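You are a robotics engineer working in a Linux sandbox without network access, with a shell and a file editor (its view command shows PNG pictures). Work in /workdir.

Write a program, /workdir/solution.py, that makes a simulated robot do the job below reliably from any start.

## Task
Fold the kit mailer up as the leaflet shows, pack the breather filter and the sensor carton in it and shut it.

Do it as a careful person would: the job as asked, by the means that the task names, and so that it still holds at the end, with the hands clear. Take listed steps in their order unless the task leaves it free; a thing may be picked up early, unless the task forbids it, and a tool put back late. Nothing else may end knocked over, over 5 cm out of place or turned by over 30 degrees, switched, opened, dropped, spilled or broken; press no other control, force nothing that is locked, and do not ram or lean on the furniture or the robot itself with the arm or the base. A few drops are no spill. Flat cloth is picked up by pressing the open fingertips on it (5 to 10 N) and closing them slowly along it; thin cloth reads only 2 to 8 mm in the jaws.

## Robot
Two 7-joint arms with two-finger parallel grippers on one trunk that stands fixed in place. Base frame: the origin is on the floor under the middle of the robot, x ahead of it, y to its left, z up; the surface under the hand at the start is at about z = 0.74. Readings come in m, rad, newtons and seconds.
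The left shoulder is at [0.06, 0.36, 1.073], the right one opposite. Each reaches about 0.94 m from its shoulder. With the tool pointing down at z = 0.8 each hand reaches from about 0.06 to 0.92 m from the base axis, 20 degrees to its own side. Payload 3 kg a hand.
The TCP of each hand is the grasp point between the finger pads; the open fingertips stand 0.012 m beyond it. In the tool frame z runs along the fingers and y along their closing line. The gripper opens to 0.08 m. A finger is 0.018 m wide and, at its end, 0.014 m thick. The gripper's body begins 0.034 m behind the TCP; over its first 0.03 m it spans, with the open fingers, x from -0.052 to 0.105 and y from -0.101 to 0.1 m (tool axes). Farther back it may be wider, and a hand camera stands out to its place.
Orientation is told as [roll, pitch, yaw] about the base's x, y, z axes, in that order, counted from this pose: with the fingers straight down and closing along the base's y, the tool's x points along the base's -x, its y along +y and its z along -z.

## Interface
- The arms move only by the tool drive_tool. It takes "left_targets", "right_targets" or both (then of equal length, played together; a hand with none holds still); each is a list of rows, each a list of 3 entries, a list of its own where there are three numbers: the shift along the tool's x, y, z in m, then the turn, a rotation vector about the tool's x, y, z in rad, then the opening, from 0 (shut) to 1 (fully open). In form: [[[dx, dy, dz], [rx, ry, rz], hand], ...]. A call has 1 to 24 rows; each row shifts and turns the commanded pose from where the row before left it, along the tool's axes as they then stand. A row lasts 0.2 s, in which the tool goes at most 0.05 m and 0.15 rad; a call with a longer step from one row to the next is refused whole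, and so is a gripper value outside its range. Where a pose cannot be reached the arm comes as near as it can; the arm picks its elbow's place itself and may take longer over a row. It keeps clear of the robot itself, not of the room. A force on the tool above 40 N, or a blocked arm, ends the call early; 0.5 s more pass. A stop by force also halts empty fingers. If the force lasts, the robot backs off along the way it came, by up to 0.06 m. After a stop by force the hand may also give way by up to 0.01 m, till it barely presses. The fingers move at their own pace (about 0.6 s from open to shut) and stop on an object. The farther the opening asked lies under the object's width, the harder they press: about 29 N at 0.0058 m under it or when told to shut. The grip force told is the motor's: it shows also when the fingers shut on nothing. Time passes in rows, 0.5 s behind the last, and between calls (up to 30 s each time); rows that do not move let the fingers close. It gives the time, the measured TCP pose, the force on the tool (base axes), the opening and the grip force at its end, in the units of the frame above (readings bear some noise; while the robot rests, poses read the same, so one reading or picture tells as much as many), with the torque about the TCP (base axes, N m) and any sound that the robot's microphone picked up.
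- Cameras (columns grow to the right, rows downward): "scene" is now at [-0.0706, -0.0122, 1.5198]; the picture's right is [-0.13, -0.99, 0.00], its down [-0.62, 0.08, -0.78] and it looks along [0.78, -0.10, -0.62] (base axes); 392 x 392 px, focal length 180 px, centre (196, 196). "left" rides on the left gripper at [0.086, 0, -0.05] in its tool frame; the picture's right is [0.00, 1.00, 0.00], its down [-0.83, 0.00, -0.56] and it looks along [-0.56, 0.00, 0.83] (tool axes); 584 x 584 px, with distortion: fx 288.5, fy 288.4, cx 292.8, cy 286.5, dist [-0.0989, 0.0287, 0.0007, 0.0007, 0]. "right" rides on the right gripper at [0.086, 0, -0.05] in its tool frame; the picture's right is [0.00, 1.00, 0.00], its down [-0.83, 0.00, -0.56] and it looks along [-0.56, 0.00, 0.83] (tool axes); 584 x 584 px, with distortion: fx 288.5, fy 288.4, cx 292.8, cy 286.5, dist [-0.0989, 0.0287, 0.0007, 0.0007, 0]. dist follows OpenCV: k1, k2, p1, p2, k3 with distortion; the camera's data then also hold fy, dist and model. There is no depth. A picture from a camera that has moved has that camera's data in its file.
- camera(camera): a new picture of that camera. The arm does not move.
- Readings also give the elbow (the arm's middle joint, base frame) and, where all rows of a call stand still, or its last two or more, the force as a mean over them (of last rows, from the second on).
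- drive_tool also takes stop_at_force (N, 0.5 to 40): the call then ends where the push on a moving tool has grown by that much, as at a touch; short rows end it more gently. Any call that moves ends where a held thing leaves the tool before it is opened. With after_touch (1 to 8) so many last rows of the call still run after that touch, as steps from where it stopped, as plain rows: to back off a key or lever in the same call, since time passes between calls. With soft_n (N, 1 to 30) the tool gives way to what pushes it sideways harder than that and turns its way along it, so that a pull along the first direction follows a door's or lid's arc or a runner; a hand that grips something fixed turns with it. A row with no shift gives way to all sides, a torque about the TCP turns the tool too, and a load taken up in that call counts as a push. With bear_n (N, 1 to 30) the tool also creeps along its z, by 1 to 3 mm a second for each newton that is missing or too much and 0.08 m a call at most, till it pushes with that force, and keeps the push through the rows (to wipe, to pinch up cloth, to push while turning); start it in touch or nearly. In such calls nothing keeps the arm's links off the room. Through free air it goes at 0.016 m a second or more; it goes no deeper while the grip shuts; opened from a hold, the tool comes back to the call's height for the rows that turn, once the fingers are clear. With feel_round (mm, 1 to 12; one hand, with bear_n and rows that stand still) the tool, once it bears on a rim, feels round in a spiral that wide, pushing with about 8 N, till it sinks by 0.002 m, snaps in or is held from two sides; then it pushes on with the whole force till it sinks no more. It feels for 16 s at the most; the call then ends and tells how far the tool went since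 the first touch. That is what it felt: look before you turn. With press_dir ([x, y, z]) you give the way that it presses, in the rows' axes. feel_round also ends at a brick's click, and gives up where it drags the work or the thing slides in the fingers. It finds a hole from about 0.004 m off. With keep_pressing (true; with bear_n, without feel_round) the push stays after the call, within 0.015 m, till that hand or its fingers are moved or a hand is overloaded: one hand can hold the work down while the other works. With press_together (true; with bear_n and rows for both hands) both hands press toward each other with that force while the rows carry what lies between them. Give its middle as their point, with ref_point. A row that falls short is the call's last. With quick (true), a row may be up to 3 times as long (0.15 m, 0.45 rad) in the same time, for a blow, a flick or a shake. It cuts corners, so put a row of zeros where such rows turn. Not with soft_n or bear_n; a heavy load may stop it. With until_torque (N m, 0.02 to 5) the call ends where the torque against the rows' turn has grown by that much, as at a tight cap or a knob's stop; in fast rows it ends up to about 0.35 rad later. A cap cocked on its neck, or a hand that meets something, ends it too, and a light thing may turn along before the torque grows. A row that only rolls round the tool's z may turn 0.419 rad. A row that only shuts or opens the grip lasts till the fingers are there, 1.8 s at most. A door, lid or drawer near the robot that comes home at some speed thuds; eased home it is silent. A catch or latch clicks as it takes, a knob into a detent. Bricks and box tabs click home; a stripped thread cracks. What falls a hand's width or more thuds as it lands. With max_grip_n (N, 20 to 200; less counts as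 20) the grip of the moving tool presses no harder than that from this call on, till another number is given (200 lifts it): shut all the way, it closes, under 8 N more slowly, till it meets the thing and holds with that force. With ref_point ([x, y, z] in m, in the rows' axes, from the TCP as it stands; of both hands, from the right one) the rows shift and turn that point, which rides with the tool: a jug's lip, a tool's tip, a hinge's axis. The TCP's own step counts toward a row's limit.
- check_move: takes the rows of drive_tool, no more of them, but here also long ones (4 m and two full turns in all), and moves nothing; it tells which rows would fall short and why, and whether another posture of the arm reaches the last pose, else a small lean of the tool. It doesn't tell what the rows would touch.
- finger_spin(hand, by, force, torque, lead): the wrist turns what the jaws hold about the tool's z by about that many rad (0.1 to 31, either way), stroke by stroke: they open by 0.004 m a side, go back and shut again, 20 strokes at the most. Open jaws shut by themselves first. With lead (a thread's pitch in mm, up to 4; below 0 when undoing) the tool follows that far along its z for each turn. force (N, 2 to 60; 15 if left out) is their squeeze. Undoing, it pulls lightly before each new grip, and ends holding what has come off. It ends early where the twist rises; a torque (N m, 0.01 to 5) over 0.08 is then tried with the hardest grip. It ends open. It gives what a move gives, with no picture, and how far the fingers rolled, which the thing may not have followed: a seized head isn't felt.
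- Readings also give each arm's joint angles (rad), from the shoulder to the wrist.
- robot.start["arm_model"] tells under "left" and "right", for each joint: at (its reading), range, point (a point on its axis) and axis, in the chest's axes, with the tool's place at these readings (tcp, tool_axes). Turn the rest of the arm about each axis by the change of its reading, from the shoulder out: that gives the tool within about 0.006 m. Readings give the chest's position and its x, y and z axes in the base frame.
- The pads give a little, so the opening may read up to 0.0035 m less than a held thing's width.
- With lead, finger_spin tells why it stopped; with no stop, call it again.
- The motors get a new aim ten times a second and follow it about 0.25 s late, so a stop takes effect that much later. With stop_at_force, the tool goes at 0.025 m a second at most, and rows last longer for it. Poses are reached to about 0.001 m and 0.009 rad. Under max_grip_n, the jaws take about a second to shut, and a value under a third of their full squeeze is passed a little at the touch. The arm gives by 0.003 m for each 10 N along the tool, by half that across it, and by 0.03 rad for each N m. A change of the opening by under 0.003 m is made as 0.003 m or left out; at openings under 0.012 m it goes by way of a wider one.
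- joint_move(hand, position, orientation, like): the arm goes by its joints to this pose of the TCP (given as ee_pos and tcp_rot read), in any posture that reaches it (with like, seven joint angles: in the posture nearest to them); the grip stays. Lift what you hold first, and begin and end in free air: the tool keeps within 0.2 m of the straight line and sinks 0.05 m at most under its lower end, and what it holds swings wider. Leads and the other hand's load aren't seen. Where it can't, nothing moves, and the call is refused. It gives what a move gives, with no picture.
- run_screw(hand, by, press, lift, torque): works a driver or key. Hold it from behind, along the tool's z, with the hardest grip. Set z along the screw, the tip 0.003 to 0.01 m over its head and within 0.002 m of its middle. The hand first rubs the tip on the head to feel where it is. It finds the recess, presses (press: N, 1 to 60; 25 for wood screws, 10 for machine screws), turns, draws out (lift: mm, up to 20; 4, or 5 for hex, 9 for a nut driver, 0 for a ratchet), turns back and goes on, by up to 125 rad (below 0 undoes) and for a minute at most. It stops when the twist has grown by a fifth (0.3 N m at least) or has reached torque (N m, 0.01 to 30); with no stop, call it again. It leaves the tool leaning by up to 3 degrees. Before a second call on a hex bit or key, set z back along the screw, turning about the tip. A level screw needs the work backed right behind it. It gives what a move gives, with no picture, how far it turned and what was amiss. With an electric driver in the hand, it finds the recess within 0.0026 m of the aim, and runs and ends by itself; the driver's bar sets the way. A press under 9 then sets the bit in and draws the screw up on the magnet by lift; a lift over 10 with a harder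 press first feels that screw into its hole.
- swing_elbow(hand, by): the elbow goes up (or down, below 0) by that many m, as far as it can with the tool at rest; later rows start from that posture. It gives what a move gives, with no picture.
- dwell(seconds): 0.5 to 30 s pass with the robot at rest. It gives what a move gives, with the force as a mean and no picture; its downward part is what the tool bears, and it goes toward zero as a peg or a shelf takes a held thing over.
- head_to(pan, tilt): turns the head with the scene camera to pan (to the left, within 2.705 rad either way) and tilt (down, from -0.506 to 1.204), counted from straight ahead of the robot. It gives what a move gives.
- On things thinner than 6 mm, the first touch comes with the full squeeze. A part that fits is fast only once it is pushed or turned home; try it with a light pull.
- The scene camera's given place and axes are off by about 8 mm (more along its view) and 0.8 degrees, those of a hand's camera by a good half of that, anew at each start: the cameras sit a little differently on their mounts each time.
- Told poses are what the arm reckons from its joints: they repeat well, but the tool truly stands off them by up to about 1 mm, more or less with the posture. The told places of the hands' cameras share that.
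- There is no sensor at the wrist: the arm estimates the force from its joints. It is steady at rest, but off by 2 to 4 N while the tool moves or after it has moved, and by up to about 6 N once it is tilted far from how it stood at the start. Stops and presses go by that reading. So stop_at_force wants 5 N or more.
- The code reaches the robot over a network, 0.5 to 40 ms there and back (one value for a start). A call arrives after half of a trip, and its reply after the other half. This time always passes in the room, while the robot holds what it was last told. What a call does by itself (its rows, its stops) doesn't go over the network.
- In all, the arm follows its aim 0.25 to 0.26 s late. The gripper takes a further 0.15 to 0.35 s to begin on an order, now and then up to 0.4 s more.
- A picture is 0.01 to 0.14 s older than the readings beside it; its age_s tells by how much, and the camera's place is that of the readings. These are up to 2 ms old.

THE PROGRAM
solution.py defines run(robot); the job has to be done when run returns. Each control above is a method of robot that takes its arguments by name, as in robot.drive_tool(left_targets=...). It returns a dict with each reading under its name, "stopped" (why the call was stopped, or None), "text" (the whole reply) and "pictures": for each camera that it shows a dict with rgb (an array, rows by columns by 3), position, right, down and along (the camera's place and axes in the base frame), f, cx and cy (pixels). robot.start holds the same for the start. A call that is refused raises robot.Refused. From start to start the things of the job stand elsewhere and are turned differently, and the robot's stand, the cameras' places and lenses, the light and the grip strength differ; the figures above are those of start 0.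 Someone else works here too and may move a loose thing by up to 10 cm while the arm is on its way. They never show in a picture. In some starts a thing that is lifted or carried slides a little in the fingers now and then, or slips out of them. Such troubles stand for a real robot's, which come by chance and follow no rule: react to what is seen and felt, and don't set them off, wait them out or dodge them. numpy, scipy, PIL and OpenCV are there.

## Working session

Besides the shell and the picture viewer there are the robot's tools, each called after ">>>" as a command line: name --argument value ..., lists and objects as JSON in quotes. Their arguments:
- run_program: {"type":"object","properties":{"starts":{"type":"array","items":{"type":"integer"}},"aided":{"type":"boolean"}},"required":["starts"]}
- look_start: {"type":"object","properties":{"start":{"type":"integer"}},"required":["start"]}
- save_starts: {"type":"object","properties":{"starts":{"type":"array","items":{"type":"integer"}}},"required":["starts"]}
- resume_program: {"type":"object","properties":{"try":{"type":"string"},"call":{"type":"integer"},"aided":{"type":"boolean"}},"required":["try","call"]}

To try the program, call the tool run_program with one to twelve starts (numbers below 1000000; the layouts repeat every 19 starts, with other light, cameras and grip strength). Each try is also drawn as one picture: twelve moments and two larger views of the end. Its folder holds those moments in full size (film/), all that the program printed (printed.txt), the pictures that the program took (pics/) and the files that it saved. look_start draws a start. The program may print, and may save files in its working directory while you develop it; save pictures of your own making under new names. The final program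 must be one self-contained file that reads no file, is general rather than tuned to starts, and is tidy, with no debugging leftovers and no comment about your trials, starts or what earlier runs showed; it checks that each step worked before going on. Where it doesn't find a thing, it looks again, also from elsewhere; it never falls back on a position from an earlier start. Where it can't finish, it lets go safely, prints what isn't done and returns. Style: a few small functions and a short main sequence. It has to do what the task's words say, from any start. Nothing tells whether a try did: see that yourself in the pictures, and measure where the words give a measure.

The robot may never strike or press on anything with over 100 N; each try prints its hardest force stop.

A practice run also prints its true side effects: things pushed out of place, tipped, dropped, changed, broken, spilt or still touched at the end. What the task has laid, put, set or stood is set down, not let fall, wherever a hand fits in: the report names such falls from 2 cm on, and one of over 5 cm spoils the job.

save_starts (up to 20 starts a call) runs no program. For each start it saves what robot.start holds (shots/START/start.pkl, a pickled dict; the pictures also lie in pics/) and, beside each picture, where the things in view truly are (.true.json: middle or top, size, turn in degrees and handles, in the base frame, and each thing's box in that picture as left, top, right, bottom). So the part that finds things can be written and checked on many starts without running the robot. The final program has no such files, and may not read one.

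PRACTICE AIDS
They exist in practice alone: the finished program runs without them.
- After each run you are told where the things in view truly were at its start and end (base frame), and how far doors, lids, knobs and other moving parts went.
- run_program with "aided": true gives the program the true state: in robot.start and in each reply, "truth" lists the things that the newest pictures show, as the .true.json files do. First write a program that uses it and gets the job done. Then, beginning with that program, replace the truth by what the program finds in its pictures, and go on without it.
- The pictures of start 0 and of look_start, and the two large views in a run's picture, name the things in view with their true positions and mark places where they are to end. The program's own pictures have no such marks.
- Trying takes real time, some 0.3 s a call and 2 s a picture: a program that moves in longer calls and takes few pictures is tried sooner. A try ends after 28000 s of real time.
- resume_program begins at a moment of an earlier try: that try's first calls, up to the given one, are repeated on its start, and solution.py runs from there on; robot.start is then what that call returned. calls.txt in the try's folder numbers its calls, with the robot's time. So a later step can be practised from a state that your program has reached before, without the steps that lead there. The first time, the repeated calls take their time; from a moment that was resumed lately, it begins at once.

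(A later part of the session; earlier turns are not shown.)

```bash
cd /workdir; for n in 056 057 058 059 060 062; do echo == $n; cut -c1-150 runs/${n}_start0/log.txt; done
```

```text
== 056
1/360s push bw=88 fw=90 lbe=90 lfe=90 lid=-5 liw=90 low=90 lwt=90 rfe=90 riw=108 row=90 rwt=72 | [3. 0. 1.] 1 t0 | r [ -36.3 -105.3   27.7] F[-9. -2. 
2/362s twist 4 riw=103 rwt=77 | [3. 0. 1.] 1 t0 | r [ -37.  -105.3   26.9] F[-7. -2. 18.] sw13 q-0.5,0.5,0.9
3/363s twist -4  | [3. 0. 2.] 1 t0 | r [ -35.  -105.5   25.9] F[-2. -2. 14.] sw9 q-0.6,0.3,1.0
   ! heard: click, click
4/364s twist 0 riw=100 rwt=80 | [3. 0. 1.] 1 t0 | r [ -35.9 -105.2   25.5] F[-6. -2. 15.] sw11 q-0.5,0.4,0.9
5/366s open riw=99 | [ 3. -0.  2.] 1 t0 | r [ -36.5 -105.4   25.5] F[-0.  0.  1.] sw11 q-0.5,0.4,0.9
6/368s pressed riw=92 rwt=87 | [3. 0. 1.] 1 t0 | r [ -35.3 -103.9   19.9] F[-4.  0. 13.] sw11 q-0.5,0.4,0.9
8/370s free bw=89 fw=90 lbe=90 lfe=90 lid=-5 liw=90 low=90 lwt=90 rfe=90 riw=92 row=90 rwt=87 | [3. 0. 2.] 1 t0 | r [ -36.1 -105.9   93. ] F[-1. -1. -
== 057
6/382s home bw=89 fw=90 lid=-5 low=90 lwt=90 rbe=90 rfe=90 riw=92 row=90 rwt=87 | [-1.  1.  1.] -1 t0 | r [ -11.7 -413.9  218.3] F[1. 1. 1.] sw48 q-0.
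8/386s home  | [-1.  1.  1.] -1 t0 | l [  2.6 386.3 217.6] F[ 0. -0. -1.] sw51 q-1.0,1.2,0.6
located [524.   15.3] 0.5
12/392s grasped  | [-0. -0.  1.] -1 t0 | r [ 136.1 -195.    16.6] F[-1.  1.  0.] sw47 q-1.1,0.9,0.9
0.0442 7.2
   near r.body/rlw -8@2
   ! stopped in row 24 (right hand): the force on the tool passed its limit at 40 N (the readings are from after the stop); the commanded pose is now 
13/397s STOP bw=91 lid=-2 | [-84.  78.   2.] -21 t0 | l [  0.1 384.8 217.9] F[-1.  0. -0.] sw51 q-1.0,1.2,0.6 | r [  0.8 -40.9  95.4] F[-1.  1.  3.] s
   ! stopped in row 3 (right hand): the force on the tool passed its limit at 61 N (the readings are from after the stop); the commanded pose is now t
15/400s STOP  | [-86.  66.   2.] -19 t0 | l [  0.2 385.1 217.7] F[ 1. -1. -1.] sw51 q-1.0,1.2,0.6 | r [  0.8 -39.4  82.7] F[-0.  1. -1.] sw45 q-1.0,0.
   ! stopped in row 3 (right hand): the force on the tool passed its limit at 60 N (the readings are from after the stop); the commanded pose is now t
17/402s STOP  | [-89.  66.   2.] -16 t0 | l [  0.2 385.5 217.6] F[ 1. -1. -0.] sw51 q-1.0,1.2,0.6 | r [  1.8 -37.2  77.3] F[-0.  2. -0.] sw46 q-1.0,0.
== 058
3/392s grasped bw=89 fw=90 lid=-5 lwt=90 rbe=90 rfe=90 riw=92 row=90 rwt=87 | [-0. -0.  1.] -0 t0 | r [ 135.2 -194.2   16.4] F[-0.  1.  0.] sw50 q-1.2
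0.0443 7.6
   near r.body/row 1@0 r.body/rwt 0@0 r.body/riw 0@0
6/400s set liw=90 low=90 | [0. 1. 1.] -0 t0 | r [ -1.6 -42.   20.2] F[-2.  2.  1.] sw47 q-1.2,0.9,1.3 r.w-/tf=10
   near r.body/row 1@0 r.body/rwt 0@0 r.body/riw 0@0
8/403s free fw=90 lid=-5 low=90 lwt=90 rbe=90 rfe=90 riw=92 row=90 rwt=87 | [0. 1. 1.] -0 t0 | r [ -40.9 -300.9  149. ] F[-0.  1.  1.] sw44 q-1.0,0.9,
11/411s grasped  | [0. 1. 1.] -0 t0 | l [164.3 233.1  18.5] F[ 0.  1. -0.] sw53 q-1.2,1.0,0.8
0.0479 17.0
   near l.body/low 2@0 l.body/lwt 1@0 l.body/liw 1@0
14/419s set  | [0. 1. 1.] -0 t0 | l [ 1.2 43.8 21.9] F[ 1. -2. -1.] sw49 q-1.2,0.9,1.3
   near l.body/low 2@0 l.body/lwt 1@0 l.body/liw 1@0
16/423s free fw=90 lid=-5 liw=90 low=90 lwt=90 rbe=90 rfe=90 riw=92 row=90 rwt=87 | [0. 1. 1.] -0 t0 | l [-40.2 300.2 151.1] F[ 0. -2. -1.] sw48 q-1.1
19/429s flap pinched tf=5 | [ 4. -0.  2.] 0 t0 | r [ 83.9 -60.1 214.8] F[-0. -1.  2.] sw67 q-1.0,1.1,-0.5
0.0027
20/431s down  | [2. 1. 1.] 0 t0 | r [ 69.2 -59.4 215.4] F[-0. -0.  7.] sw66 q-1.1,1.1,-0.5
22/437s wing26 llw=14 | [ 1. -0.  1.] 2 t0 | l [ 70.1 140.8 152. ] F[ 3. -1.  1.] sw71 q-1.2,1.0,-0.6
23/440s wing90 llw=87 | [ 1. -1.  1.] 0 t0 | l [ 28.7 112.7 150.8] F[ 1.  2. -1.] sw51 q-1.6,0.6,1.5
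24/443s wing llw=153 | [11.  5.  1.] -6 t0 | l [ 48.6  59.9 151.3] F[-4.  3.  0.] sw52 q-1.4,0.8,1.4
27/449s wing free bw=91 liw=90 llw=71 low=90 lwt=90 rbe=90 riw=92 row=90 rwt=87 | [3. 1. 2.] 0 t0 | l [ 16.5 206.4 191. ] F[ 1.  0. -1.] sw57 q-1.3,0.
== 059
2/429s flap pinched bw=89 fw=90 lid=-2 liw=90 low=90 lwt=90 row=90 rwt=87 tf=2 | [ 1. -1.  1.] 0 t0 | r [ 74.6 -60.  216.8] F[ 1. -0.  2.] sw67 q-1.0,
0.0027
   near r.body/tf 0@1
3/430s down  | [0. 0. 2.] 0 t0 | r [ 71.6 -59.9 217. ] F[-1. -1. 18.] sw66 q-1.1,1.1,-0.5
5/436s wing26 llw=20 | [0. 0. 2.] 0 t0 | l [ 69.8 140.3 149.9] F[3. 1. 2.] sw71 q-1.2,1.0,-0.6
6/440s wing90 llw=88 | [-0. -1.  2.] 0 t0 | l [ 28.6 112.7 148.9] F[ 1.  2. -1.] sw51 q-1.6,0.6,1.5
7/443s wing llw=152 | [10.  4.  2.] -6 t0 | l [ 47.8  59.4 149.1] F[-5.  5.  0.] sw52 q-1.4,0.8,1.4
8/444s wing llw=154 | [13.  5.  2.] -6 t0 | l [ 53.2  58.  149.1] F[-7.  5.  0.] sw52 q-1.4,0.8,1.4
9/445s wing  | [17.  7.  2.] -8 t0 | l [ 57.7  56.4 149. ] F[-8.  4. -1.] sw52 q-1.4,0.8,1.4
12/451s wing free bw=90 fw=90 liw=90 llw=72 low=90 lwt=90 row=90 rwt=87 | [ 5. -0.  2.] -0 t0 | l [ 16.6 205.4 189. ] F[ 1.  0. -1.] sw56 q-1.3,0.7,0.
13/455s later  | [ 5. -0.  2.] -0 t0 | l [ 16.3 205.8 189.2] F[ 0.  0. -1.] sw56 q-1.3,0.7,0.8
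15/460s flap pinched  | [ 4. -0.  2.] 0 t0 | l [ 70.2  59.7 215. ] F[ 0.  0. -1.] sw69 q-1.1,1.1,-0.5
0.0027
   near l.body/tf 0@1
16/462s down  | [ 4. -0.  2.] 0 t0 | l [ 70.4  59.7 215. ] F[-2.  2. 16.] sw69 q-1.1,1.1,-0.5
21/470s wing26 rlw=20 | [ 3. -0.  2.] -0 t0 | r [  69.5 -140.6  151.6] F[4. 0. 2.] sw70 q-1.2,1.0,-0.6
22/474s wing90 rlw=88 | [ 3. -0.  2.] -0 t0 | r [  28.1 -113.4  151.3] F[ 1. -3. -1.] sw49 q-1.5,0.6,1.5
23/476s wing rlw=152 | [12. -4.  2.] 4 t0 | r [ 47.3 -59.9 151.3] F[-6. -5.  0.] sw50 q-1.4,0.8,1.4
24/477s wing  | [16. -6.  2.] 6 t0 | r [ 52.5 -57.7 151.2] F[-7. -5. -1.] sw51 q-1.4,0.8,1.4
25/478s wing  | [19. -7.  2.] 8 t0 | r [ 57.3 -56.8 151. ] F[-8. -4. -1.] sw51 q-1.4,0.8,1.4
28/485s wing free bw=91 fw=90 liw=90 llw=72 low=90 lwt=90 rlw=71 row=90 rwt=87 | [ 9. -2.  2.] 2 t0 | r [  17.1 -206.3  190.9] F[-0. -1.  0.] sw55 q-1
== 060
   near r.body/rlw -13@1
   near r.body/rlw -11@0
   near r.body/rlw -9@0
3/491s pinched bw=90 fw=89 liw=90 llw=72 low=90 lwt=90 riw=92 rlw=140 row=90 rwt=87 | [-0. -1.  2.] 0 t0 | r [-66.9 -59.2  43.1] F[-0.  5.  2.] sw64 q
0.0029
   near r.body/rlw -3@0
4/493s down  | [-0. -1.  1.] 0 t0 | r [-66.8 -59.1  42.8] F[-2.  1. 16.] sw63 q-1.5,0.8,-0.2
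6/496s flap bw=86 lid=-22 rlw=89 tf=47 | [ 1. -1.  1.] 0 t0 | l [121.5  58.9 199.8] F[-2. -2.  4.] sw63 q-1.5,0.8,-0.4
7/499s flap bw=87 lid=-34 tf=102 | [ 1. -1.  1.] 0 t0 | l [129.4  58.7 176.7] F[-0.  0.  7.] sw61 q-2.8,0.8,0.4
9/503s flap back lid=-7 rlw=80 tf=61 | [-6.  3.  4.] 4 t2 | l [ 56.5  66.8 210.4] F[11. 10.  5.] sw56 q-2.3,0.8,0.3
   ! left hand out of reach, approached as far as the arm can: row 1 (row 1: the arm can't take that pose from this posture; short by 0.0 m and 0.052 
11/508s free bw=89 fw=90 lid=-8 liw=90 llw=72 low=90 lwt=90 riw=92 rlw=76 row=90 rwt=87 tf=54 | [-0. -1.  2.] 0 t0 | l [-48.9 227.  259.4] F[0. 0. 0.]
   near r.body/rlw -4@0
   near r.body/rlw -4@0
   near r.body/rlw -5@0
   near r.body/rlw -6@0
located [533.4  11.2] 1.8
18/517s wings held lid=-10 llw=98 rlw=99 | [-0.  1.  1.] 0 t0 | l [ 28.2  98.9 152.9] F[-0.  0. -1.] sw71 q-1.2,0.7,-0.5 | r [ 29.3 -99.3 151.2] F[ 1.
19/519s lid lid=-8 llw=89 rlw=89 | [-0.  1.  1.] 0 t0 | l [  3.8  98.4 136.4] F[-1.  1. -1.] sw69 q-1.2,0.6,-0.5 | r [  4.9 -99.2 135.2] F[-1. -1.  2.
20/521s lid  | [-0.  1.  1.] 0 t0 | l [-17.   96.5 111.5] F[ 0. -0. -1.] sw68 q-1.3,0.5,-0.4 | r [-17.8 -99.7 110.5] F[-1.  1.  1.] sw74 q-1.3,0.7,-0.
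21/522s lid  | [-0.  1.  1.] 0 t0 | l [-29.5  96.2  84.1] F[-1.  1.  0.] sw66 q-1.4,0.5,-0.4 | r [-29.7 -99.8  84.4] F[-0.  2.  2.] sw72 q-1.3,0.6,-0.
22/524s free bw=90 fw=90 lid=-8 liw=90 llw=89 low=90 lwt=90 riw=92 rlw=89 row=90 rwt=87 tf=54 | [-0.  1.  1.] 0 t0 | l [-34.1 182.9 145.5] F[ 1. -1. -
== 062
2/530s flap 90 bw=90 lbe=90 lid=-8 llw=89 lwt=90 rbe=90 rfe=90 riw=92 rlw=89 row=90 rwt=87 tf=91 | [1. 0. 1.] 0 t0 | l [ 64.7  -0.6 196.9] F[-1. -0.  
3/533s flap folded tf=130 | [1. 0. 1.] 0 t0 | l [ 63.3  -0.1 162.1] F[-1. -1.  4.] sw59 q-0.6,1.7,-0.7
4/535s lid 11 fw=90 lid=9 | [-1.  0.  1.] 0 t0 | l [ 31.3   0.3 155.5] F[-1.  0.  3.] sw54 q-0.8,1.3,-0.5
5/538s lid 30 lid=27 liw=90 tf=132 | [-3.  0.  1.] 0 t0 | l [  3.6  -0.1 139.9] F[0. 0. 4.] sw46 q-1.1,1.0,-0.2
6/540s lid 49 lfe=90 lid=47 | [-3.  0.  1.] 0 t0 | l [-17.9   0.1 114.9] F[-1. -0.  4.] sw36 q-1.5,0.8,0.2
7/542s lid 68 lid=67 tf=131 | [-1.  0.  1.] 0 t0 | l [-29.6  -0.   84.6] F[1. 0. 3.] sw31 q-2.0,0.9,0.7
9/545s let in lid=75 low=90 tf=101 | [ 7. -1.  1.] 0 t0 | l [-33.    0.   86.5] F[-0. -1.  2.] sw47 q-1.0,1.0,-0.2
10/547s turned  | [ 5. -1.  1.] 0 t0 | l [-36.9  -0.2  96.4] F[ 1. -1.  1.] sw54 q-0.8,1.2,-0.4
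11/550s shut lid=89 tf=90 | [ 8. -1.  1.] 0 t0 | l [-30.    0.3  65.7] F[-1. -0.  4.] sw46 q-1.1,0.9,-0.2
12/551s pressed lid=91 tf=89 | [ 8. -1.  1.] 0 t0 | l [-30.1   0.2  63.9] F[-0. -0.  3.] sw46 q-1.1,0.9,-0.2
13/552s pressed  | [ 9. -1.  1.] 0 t0 | l [-29.6   0.2  63.3] F[-2.  2.  8.] sw46 q-1.1,0.9,-0.2
14/553s pressed  | [ 9. -1.  1.] 0 t0 | l [-29.5   0.2  63.2] F[-3.  3. 11.] sw46 q-1.1,0.9,-0.2
15/555s eased  | [ 9. -1.  1.] 0 t0 | l [-29.5   0.5  80. ] F[-0. -1. -1.] sw46 q-1.1,0.9,-0.2
16/557s free bw=91 fw=89 lfe=90 lid=91 liw=90 llw=89 lwt=90 rbe=90 rfe=90 riw=92 rlw=89 row=90 rwt=87 tf=89 | [ 9. -1.  1.] 0 t0 | l [-29.8   0.1 180.
19/562s free fw=89 lfe=90 lid=91 liw=90 llw=89 low=90 lwt=90 rbe=90 rfe=90 riw=92 rlw=89 row=90 rwt=87 tf=89 | [ 9. -1.  1.] 0 t0 | l [-29.4 199.6 230
```

```bash
cd /workdir; for n in 053 054 055; do echo == $n; sed -n '/^def main/,$p' runs/${n}_start0/solution.py; cut -c1-170 runs/${n}_start0/log.txt; done; for n in 059 060; do sed -n '/^def main/,$p' runs/${n}_start0/solution.py; done
```

```text
== 053
def main(b):
    b.frame(522, 13, 0); b.p['right'][2] -= 6
    h = 'left'; s = 1; x = -35; b.warn = False
    pad = lambda y, z, g: P((x, s * y, z), DOWN, g, (0, -s * g / 2, 12))
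    for g, z in ((40, 27), (30, 26), (22, 26), (16, 26)):
        b.path(step=2, **{h: pad(111 - g, z, g)}); b.show(f'g{g}'); log(b.last[h + '_gripper_width'], b.last[h + '_gripper_force'])
    b.path(step=3, **{h: P((x, s * 104.7, 26), DOWN, 0)}); b.wait(1); b.show('g0'); log(b.last[h + '_gripper_width'], b.last[h + '_gripper_force'])
    b.path(step=1, **{h: P((x, s * 104.7, 17), DOWN, 0)}); b.wait(1); b.show('pressed'); log(b.last[h + '_gripper_width'], b.last[h + '_gripper_force'])
    b.grip(h, 40); b.show('open'); lift_off(b, h, 70); b.show('free')
1/249s g40 bw=88 fw=90 lbe=90 lfe=92 liw=43 low=90 lwt=99 rfe=-16 | [0. 0. 2.] 0 t0 | l [-35.1  90.8  26.9] F[ 1. -1.  2.] sw59 q-1.4,1.0,1.4
0.0398 0.3
2/250s g30 liw=54 | [0. 0. 2.] 0 t0 | l [-35.3  95.4  25.5] F[ 0. -4.  0.] sw58 q-1.4,1.0,1.4
0.0302 0.7
3/251s g22 lfe=90 liw=63 low=89 lwt=98 | [0. 1. 2.] 0 t0 | l [-35.6  99.   25.4] F[-1. -6. -0.] sw58 q-1.4,1.0,1.4
0.0229 6.1
4/252s g16 liw=80 lwt=86 | [0. 1. 2.] 0 t0 | l [-35.7 101.4  25.7] F[-2. -6.  2.] sw58 q-1.4,1.0,1.4
0.0192 15.3
6/255s g0 liw=110 low=90 lwt=70 | [0. 1. 1.] 0 t0 | l [-35.2 105.7  26.8] F[-0.  3.  5.] sw59 q-1.4,1.0,1.4
0.0092 28.8
8/259s pressed liw=100 lwt=80 | [0. 1. 1.] 0 t0 | l [-34.9 105.3  25.7] F[-5.  7. 25.] sw59 q-1.4,1.0,1.4
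0.0093 28.9
9/260s open liw=99 | [0. 1. 2.] 0 t0 | l [-34.  105.5  25.9] F[ 0.  0. -0.] sw58 q-1.4,1.0,1.4
10/262s free bw=88 fw=90 lbe=90 lfe=90 lid=-4 liw=99 low=90 lwt=80 rfe=-16 | [0. 1. 2.] 0 t0 | l [-34.7 104.9  86.1] F[ 0. -1. -1.] sw58 q-1.3,1.1,1.3
== 054
def main(b):
    b.frame(522, 13, 0); b.p['right'][2] -= 6
    h = 'left'; s = 1; x = -35; b.warn = False
    log(b.last['text'][-900:]); log(list(b.last))
    b.path(step=3, **{h: P((x, s * 104.7, 24), DOWN, 30)})
    for z in (20, 17, 14):
        b.path(step=1, **{h: P((x, s * 104.7, z), DOWN, 30)}); b.show('pressed')
    lift_off(b, h, 70); b.show('free'); b.snap(h)
0.5
left_ee_pos: [0.4877, 0.1186, 0.7778]
left_tcp_rot: [0.0, -0.002, -0.007]
left_wrist_force: [0.0, 0.3, -0.5]
left_mean force: [-0.67, 0.66, -0.45]
left_moment: [-0.02, 0.05, 0.01]
left_gripper_width: 0.0404
left_gripper_force: 0.0
left_joint angles: [-0.77, 1.121, 1.185, 2.274, -1.438, 1.0, 1.37]
left_elbow: [0.3269, 0.5122, 1.1829]
right_ee_pos: [0.4547, -0.063, 0.7943]
right_tcp_rot: [-0.005, -0.265, 1.567]
right_wrist_force: [-1.2, -0.6, 14.9]
right_mean force: [-1.1, -0.48, 14.84]
right_moment: [0.04, -0.15, -0.1]
right_gripper_width: 0.0029
right_gripper_force: 29.5
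right_joint angles: [-0.576, 0.82, 0.974, 2.374, -1.203, 0.421, -0.215]
right_elbow: [0.3179, -0.446, 1.2549]
left joints allow a turn about the tool's z of: [4.887, -0.698]
chest position: [-0.0002, 0.0001, 1.0731]
chest axes: [[1.0, 0.0, 0.0002], [0.0, 1.0, 0.0], [-0.0002, 0.0, 1.0]]
head pan, tilt: [-0.129, 0.674]
['stopped', 'text', 'clock', 'left_ee_pos', 'left_tcp_rot', 'left_wrist_force', 'left_mean force', 'left_moment', 'left_gripper_width', 'left_gripper_force', 'left_joint 
2/263s pressed bw=88 fw=90 lbe=90 lfe=90 liw=90 low=90 lwt=89 rbe=-22 rfe=-16 | [0. 1. 1.] 0 t0 | l [-34.4 103.7  19.8] F[-1.  4. 22.] sw58 q-1.5,1.0,1.4
3/264s pressed  | [0. 1. 1.] 0 t0 | l [-34.4 103.5  19.8] F[-3.  7. 30.] sw58 q-1.5,1.0,1.4
4/265s pressed  | [0. 1. 1.] 0 t0 | l [-34.3 103.5  19.8] F[-4.  6. 38.] sw58 q-1.5,1.0,1.4
5/267s free bw=88 fw=90 lbe=90 lfe=90 liw=90 low=90 lwt=90 rbe=-22 rfe=-16 | [0. 1. 2.] 0 t0 | l [-35.6 104.7  74. ] F[ 0. -1. -1.] sw58 q-1.3,1.1,1.3
== 055
def main(b):
    b.frame(522, 13.5, 0); b.p['right'][2] -= 6
    pinch_front(b, 'left', 50)
    let_go(b, 'right'); b.path(right=P((-60, -270, 130), DOWN, 0))
    fold_ear(b, 'right', False)
    b.path(right=P((-30, -270, 130), Rx(30) @ R0, 0))
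    fold_ear(b, 'right', True)
    b.path(right=P((-35, -250, 130), DOWN, 0))
    roll_side(b, 'right'); b.snap('right', 'scene')
3/274s pinched bw=88 fw=90 lbe=90 lfe=90 lid=-4 liw=90 low=90 lwt=90 rfe=-16 | [0. 0. 2.] 0 t0 | l [-66.6  49.4  43.7] F[-1.  1. -0.] sw70 q-1.6,0.9,-0.1
0.0029
4/275s down  | [0. 0. 2.] 0 t0 | l [-66.4  49.3  43.7] F[-4.  6. 17.] sw70 q-1.6,0.9,-0.1
11/288s ear26 rfe=21 | [1. 0. 2.] 0 t0 | r [ -60.5 -156.6   28.4] F[-2.  1.  1.] sw20 q-0.6,0.1,0.8
12/290s ear90 rfe=86 | [2. 2. 2.] 1 t0 | r [ -26.1 -121.5   36. ] F[-1. -0. -0.] sw22 q-0.5,0.2,0.8
13/292s ear rfe=169 | [2. 0. 2.] 1 t0 | r [-44.  -69.1  38. ] F[ 0. -0. -0.] sw21 q-0.5,0.2,0.9
15/298s ear free bw=88 fw=90 lbe=90 lfe=90 lid=-4 liw=90 low=90 lwt=90 rfe=94 | [2. 0. 2.] 1 t0 | r [ -31.9 -138.    83.9] F[-1.  0.  1.] sw22 q-0.4,0.3,0.7
18/305s ear26 bw=90 | [2. 0. 2.] 0 t0 | r [  60.4 -156.5   27.6] F[0. 0. 2.] sw53 q-0.9,0.4,-0.8
19/309s ear90  | [2. 0. 2.] 0 t0 | r [  23.9 -123.    36. ] F[ 1. -0. -0.] sw3 q-0.1,-0.3,0.5
20/312s ear bw=85 lid=-10 | [3. 2. 2.] 1 t0 | r [ 50.3 -69.   37.7] F[-4. -1. -0.] sw-1 q-0.0,0.1,0.6
22/318s ear free bw=88 fw=90 lbe=90 lfe=90 lid=-6 liw=90 low=90 lwt=90 rfe=94 | [3. 2. 2.] 1 t0 | r [  30.4 -138.2   83.6] F[-2.  0.  0.] sw8 q-0.2,-0.2,0.6
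24/320s near  | [3. 2. 2.] 1 t0 | r [ -35.6 -263.1    3.3] F[-1. -0.  0.] sw9 q-0.7,0.2,0.7
25/324s table  | [3. 2. 2.] 1 t0 | r [ -35.1 -263.2    0.5] F[-0.  0.  4.] sw9 q-0.7,0.2,0.7
26/327s in  | [3. 2. 2.] 1 t0 | r [ -35.2 -253.7    0.5] F[ 1. -9.  0.] sw9 q-0.7,0.3,0.8
28/331s up riw=15 row=9 rwt=17 | [3. 2. 2.] 1 t0 | r [ -35.8 -237.7   54.4] F[-1. -4.  0.] sw9 q-0.5,0.4,0.7
29/334s up riw=13 row=30 rwt=28 | [3. 2. 2.] 1 t0 | r [ -35.8 -201.2   97.7] F[-0. -3. -0.] sw8 q-0.3,0.5,0.6
31/336s free bw=88 fw=90 lbe=90 lfe=90 lid=-6 liw=90 low=90 lwt=90 rfe=94 row=8 rwt=9 | [3. 2. 2.] 1 t0 | r [ -34.5 -284.2   99.9] F[-2.  1. -2.] sw5 q-0.2,0.4,0.4
32/338s free bw=88 fw=90 lbe=90 lfe=90 lid=-6 liw=90 low=90 lwt=90 rfe=94 row=8 rwt=9 | [3. 2. 2.] 1 t0 | r [ -35.9 -273.6    8.4] F[0. 0. 2.] sw19 q-0.0,0.1,0.0
33/340s up riw=7 row=27 rwt=20 | [3. 2. 2.] 1 t0 | r [ -35.6 -215.5   66.7] F[-2. -2.  1.] sw17 q0.1,0.2,0.1
34/344s up row=70 | [3. 2. 2.] 1 t0 | r [ -35.1 -137.5  106.3] F[ 0. -2.  1.] sw14 q0.1,0.3,0.2
35/346s vertical riw=5 row=90 rwt=18 | [3. 2. 2.] 1 t0 | r [ -35.9 -103.6  108.7] F[-0.  0.  0.] sw9 q-0.3,0.6,0.8
36/348s open rwt=19 | [3. 2. 2.] 1 t0 | r [ -35.5 -131.6  109.1] F[-0. -0.  1.] sw8 q-0.3,0.5,0.7
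37/350s level riw=12 rwt=73 | [3. 2. 2.] 1 t0 | r [ -35.5 -100.7   71.2] F[-1. -1.  2.] sw10 q-0.4,0.5,0.8
38/352s down riw=37 rwt=99 | [3. 2. 2.] 1 t0 | r [-36.1 -94.6  30.4] F[1. 1. 2.] sw11 q-0.5,0.4,0.9
39/357s g16 rfe=90 riw=78 row=89 rwt=88 | [3. 0. 2.] 1 t0 | r [ -36.3 -100.9   26.4] F[-3.  5.  3.] sw11 q-0.5,0.4,0.9
41/359s g0 riw=108 rwt=72 | [3. 0. 1.] 1 t0 | r [ -36.3 -105.5   27.5] F[-4.  2.  5.] sw11 q-0.5,0.4,0.9
0.0093 28.8
43/364s pressed riw=110 rwt=69 | [ 3. -0.  1.] 1 t0 | r [ -35.3 -104.5   22.1] F[-5. -4. 18.] sw11 q-0.5,0.4,0.9
45/366s free bw=88 fw=90 lbe=90 lfe=90 lid=-5 liw=90 low=90 lwt=90 rfe=90 riw=109 row=90 rwt=70 | [3. 0. 2.] 1 t0 | r [ -35.2 -105.3   93.3] F[ 0.  1. -1.] sw9 q-0.3,0.5,
def main(b):
    b.frame(524, 16, 0.5)
    pinch_flap(b, 'right')
    fold_wing(b, 'left'); b.wait(3); b.show('later')
    pinch_flap(b, 'left', 0)
    b.path(step=2, right=b.shift('right', (0, 0, 8))); b.grip('right', 50); b.path(right=[b.shift('right', (0, -20, 60)), b.shift('right', (-30, -200, 60))])
    fold_wing(b, 'right'); b.snap('scene')
def main(b):
    b.frame(533, 14, 1.5); b.p['left'][2] -= 8
    pinch_front(b, 'right', -60)
    b.path(step=2, left=b.shift('left', (0, 0, 8)))
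    crease_flap(b, 'left')
    let_go(b, 'right'); b.snap('scene'); b.locate()
    wings_in(b); b.snap('scene', 'left')
```

```bash
cd /workdir; ls shots/0 shots/0/pics; python3 - <<'E'
import json,glob
f=glob.glob('/workdir/shots/0/pics/*scene*.true.json')[0]
d=json.load(open(f)); print(type(d), d.keys() if isinstance(d,dict) else len(d))
T=d['things'] if isinstance(d,dict) else d
for t in T[:4]+T[-4:]: print(t)
print([t['name'] for t in T])
E
cat runs/062_start0/printed.txt | head -30; nproc
```

```text
shots/0:
pics
start.pkl

shots/0/pics:
000_left.json
000_left.png
000_left.true.json
000_right.json
000_right.png
000_right.true.json
000_scene.json
000_scene.png
000_scene.true.json
<class 'dict'> dict_keys(['time_s', 'things'])
{'name': 'kit mailer', 'centre': [0.53, 0.05, 0.741], 'size': [0.216, 0.133, 0.003], 'yaw': -93.0, 'tilt': 0, 'foot_top_z': [0.74, 0.743], 'box': [145, 233, 189, 257]}
{'name': 'breather filter', 'centre': [0.686, 0.25, 0.76], 'size': [0.048, 0.048, 0.04], 'yaw': 163.0, 'tilt': 0, 'foot_top_z': [0.74, 0.78], 'box': [127, 218, 137, 229]}
{'name': 'kit mailer inside', 'top': [0.534, 0.05, 0.743], 'size': [0.172, 0.106], 'yaw': -93.0}
{'name': 'sensor carton', 'centre': [0.662, -0.178, 0.754], 'size': [0.08, 0.045, 0.028], 'yaw': 0.0, 'tilt': 0, 'foot_top_z': [0.74, 0.768], 'box': [201, 214, 211, 228]}
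{'name': 'kit mailer left inner wall', 'centre': [0.54, 0.259, 0.741], 'handles': [[0.541, 0.282, 0.741]], 'moves': 'turns', 'axis': [1.0, -0.05, 0.0], 'pivot': [0.538, 0.228, 0.741], 'now': 0.0, 'shut_open': [90.0, 0.0], 'box': [118, 237, 135, 258]}
{'name': 'kit mailer back wall', 'centre': [0.628, 0.045, 0.741], 'moves': 'turns', 'axis': [-0.05, -1.0, 0.0], 'pivot': [0.596, 0.047, 0.741], 'now': -0.0, 'shut_open': [90.0, 0.0], 'box': [149, 225, 187, 235]}
{'name': 'kit mailer right front ear', 'centre': [0.426, -0.08, 0.741], 'handles': [[0.429, -0.104, 0.741]], 'moves': 'turns', 'axis': [-1.0, 0.05, 0.0], 'pivot': [0.426, -0.05, 0.741], 'now': -0.0, 'shut_open': [90.0, 0.0], 'box': [188, 253, 201, 265]}
{'name': 'kit mailer lid', 'centre': [0.724, 0.041, 0.741], 'moves': 'turns', 'axis': [-0.05, -1.0, 0.0], 'pivot': [0.659, 0.044, 0.741], 'now': -0.0, 'shut_open': [90.0, 0.0], 'box': [151, 210, 185, 227]}
['kit mailer', 'breather filter', 'kit mailer inside', 'sensor carton', 'kit mailer right back ear', 'kit mailer right inner wall', 'kit mailer right wall top', 'kit mailer right lid wing', 'kit mailer right outer wall', 'kit mailer left front ear', 'kit mailer left outer wall', 'kit mailer left wall top', 'kit mailer left inner wall', 'kit mailer back wall', 'kit mailer right front ear', 'kit mailer lid']
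2
```

```bash
cd /workdir; for n in 046 049 057 058; do echo == $n; sed -n '/^def main/,$p' runs/${n}_start0/solution.py;  done; grep -l "rest" runs/0[23]*/log.txt | head; sed -n '/^def prise/,/^def raise_back/p' runs/046_start0/solution.py; head -5 runs/062_start0/calls.txt; cat runs/062_start0/printed.txt | head
```

```text
== 046
def main(b):
    b.frame(448, 54, -0.5)
    b.path(left=[P((-30, 60, 100), DOWN, 0), P((-30, 60, 45), DOWN, 0)])
    b.path(step=5, left=P((-73, 60, 45), DOWN, 0)); lift_off(b, 'left'); b.show('front out')
    b.path(left=P((300, -30, 120), L0, 0))
    raise_back(b, 'left', -50)
    b.path(left=[P((100, 250, 290), DOWN, 0), P((-80, 250, 150), L0, 0)])
    lift_off(b, 'right', 110); b.sync('right'); b.path(right=P((-100, -250, 130), DOWN, 0)); b.snap('scene'); b.locate()
    pinch_front(b, 'left', 75)
    fold_ear(b, 'right', False)
    b.path(right=P((-30, -270, 130), Rx(30) @ R0, 0))
    fold_ear(b, 'right', True)
    b.path(right=P((-40, -240, 130), R0, 0)); let_go(b, 'left'); b.snap('scene'); b.locate()
    pinch_front(b, 'right', -75)
    b.path(left=P((-100, 250, 130), DOWN, 0))
    fold_ear(b, 'left', False)
    b.path(left=P((-30, 270, 130), Rx(-30) @ L0, 0))
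    fold_ear(b, 'left', True)
    right_back(b, 'left'); b.snap('scene')
    roll_side(b, 'left')
== 049
def main(b):
    b.frame(444.7, 54, 0.3); b.p['right'][2] -= 8
    home(b, 'left')
    lift_off(b, 'right', 110); b.sync('right'); b.path(right=P((-20, -280, 200), R0, 0)); home(b, 'right', R0); b.snap('scene'); b.locate()
    pinch_front(b, 'right', -75, to=(520, 15, 0))
    fold_ear(b, 'left', False)
    b.path(left=P((-30, 270, 130), Rx(-30) @ L0, 0))
    fold_ear(b, 'left', True)
    right_back(b, 'left')
    b.path(left=P((-35, 250, 130), DOWN, 0)); b.snap('scene')
    roll_side(b, 'left')
== 057
def main(b):
    b.frame(524.7, 14, 1); b.p['left'][2] -= 6
    let_go(b, 'left'); home(b, 'right'); home(b, 'left'); b.snap('scene'); b.locate()
    loc = lambda x, y: (b.B.T @ (V(x, y, 0) - b.o))[:2]
    pack(b, 'right', loc(662, -178), 0 - b.th, 45, 17, -42)
    pack(b, 'left', loc(686, 250), 0, 48, 18, 44)
    b.snap('scene')
    pinch_flap(b, 'right')
    fold_wing(b, 'left'); b.snap('scene')
== 058
def main(b):
    b.frame(524, 15.3, 0.5)
    loc = lambda x, y: (b.B.T @ (V(x, y, 0) - b.o))[:2]
    pack(b, 'right', loc(662, -178), 0 - b.th, 45, 17, -42)
    pack(b, 'left', loc(686, 250), 0, 48, 18, 44)
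    b.snap('scene')
    pinch_flap(b, 'right')
    fold_wing(b, 'left'); b.snap('scene')
runs/029_start11/log.txt
def prise(b, h, R, hinge, out, rn, top, push):
    o3 = V(*out, 0); tip = face(R, -o3)
    at = lambda a, d, z: P(arc(hinge, out, rn(a), a) + o3 * d + UP * (z - 1.5), R, 0, tip)
    b.path(**{h: [at(0, 7, 80), at(0, 7, 15), at(0, 7, 4)]})
    b.path(step=0.7, **{h: at(0, 7, -1.5)})
    b.path(step=2, **{h: at(0, -push, -1.5)}); b.show('in')
    b.path(step=1.5, **{h: at(0, -push, 4.5)})
    A = np.linspace(0, top, 11)[1:]
    for i in (0, 5):
        b.path(step=rn(0) / 15, **{h: [at(a, -push, -1.5) for a in A[i:i + 5]]}); b.show('up')
    b.wait(1)
    b.path(**{h: at(top, 30 + rn(0) * (1 - cosd(top)), 0)}); b.show('free')

def raise_back(b, h, y, top=163):
1 0.1 s camera
2 3.3 s drive_tool
3 4.6 s drive_tool
4 5.7 s drive_tool
5 8.2 s drive_tool
```

```bash
cd /workdir; python3 - <<'E'
import json,glob
for n in range(19):
    T={}
    for f in glob.glob(f'/workdir/shots/{n}/pics/*.true.json'):
        for t in json.load(open(f))['things']: T[t['name']]=t
    m=T.get('kit mailer'); f=T.get('breather filter'); c=T.get('sensor carton')
    g=lambda t: (round(t['centre'][0]*1e3),round(t['centre'][1]*1e3),t['yaw']) if t else None
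    print(n,g(m),g(f),g(c),[k for k in T if not k.startswith(('kit mailer','breather','sensor'))])
E
```

```text
0 (530, 50, -93.0) (686, 250, 163.0) (662, -178, 0.0) []
1 (424, 19, -78.0) (539, 289, 150.0) (723, -167, -176.0) []
2 (422, -50, -69.0) (649, 281, 39.0) (664, -278, 23.0) []
3 (417, -46, -97.0) (649, 157, 23.0) (486, -415, 47.0) []
4 (513, -64, -58.0) (636, 248, -158.0) (784, -176, 113.0) []
5 (453, -42, -95.0) (624, 299, 147.0) (549, -281, -116.0) []
6 (438, 148, -116.0) (688, 268, 164.0) (671, -141, 105.0) []
7 (393, 14, -118.0) (605, 224, -116.0) (591, -316, -40.0) ['leaflet']
8 (444, -102, -123.0) (569, 263, -19.0) (569, -448, -150.0) []
9 (428, 20, -87.0) (614, 255, -113.0) (775, -148, 47.0) []
10 (532, 44, 91.0) (748, 299, -73.0) (458, -287, 132.0) []
11 (530, 99, -112.0) (633, 460, -52.0) (605, -182, -158.0) []
12 (465, -19, -118.0) (603, 263, -115.0) (508, -367, 5.0) []
13 (535, 51, -60.0) (862, 405, -38.0) (811, -165, -27.0) []
14 (463, -70, -85.0) (706, 189, -114.0) (609, -325, -123.0) []
15 (517, -18, -78.0) (718, 256, -127.0) (710, -196, 59.0) []
16 (556, 70, -81.0) (684, 320, 79.0) (723, -152, -150.0) []
17 (470, -99, 35.0) (738, 150, -76.0) (493, -381, 135.0) ['label roll']
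18 (498, 97, -54.0) (825, 341, 87.0) (704, -174, 171.0) ['clipboard']
```

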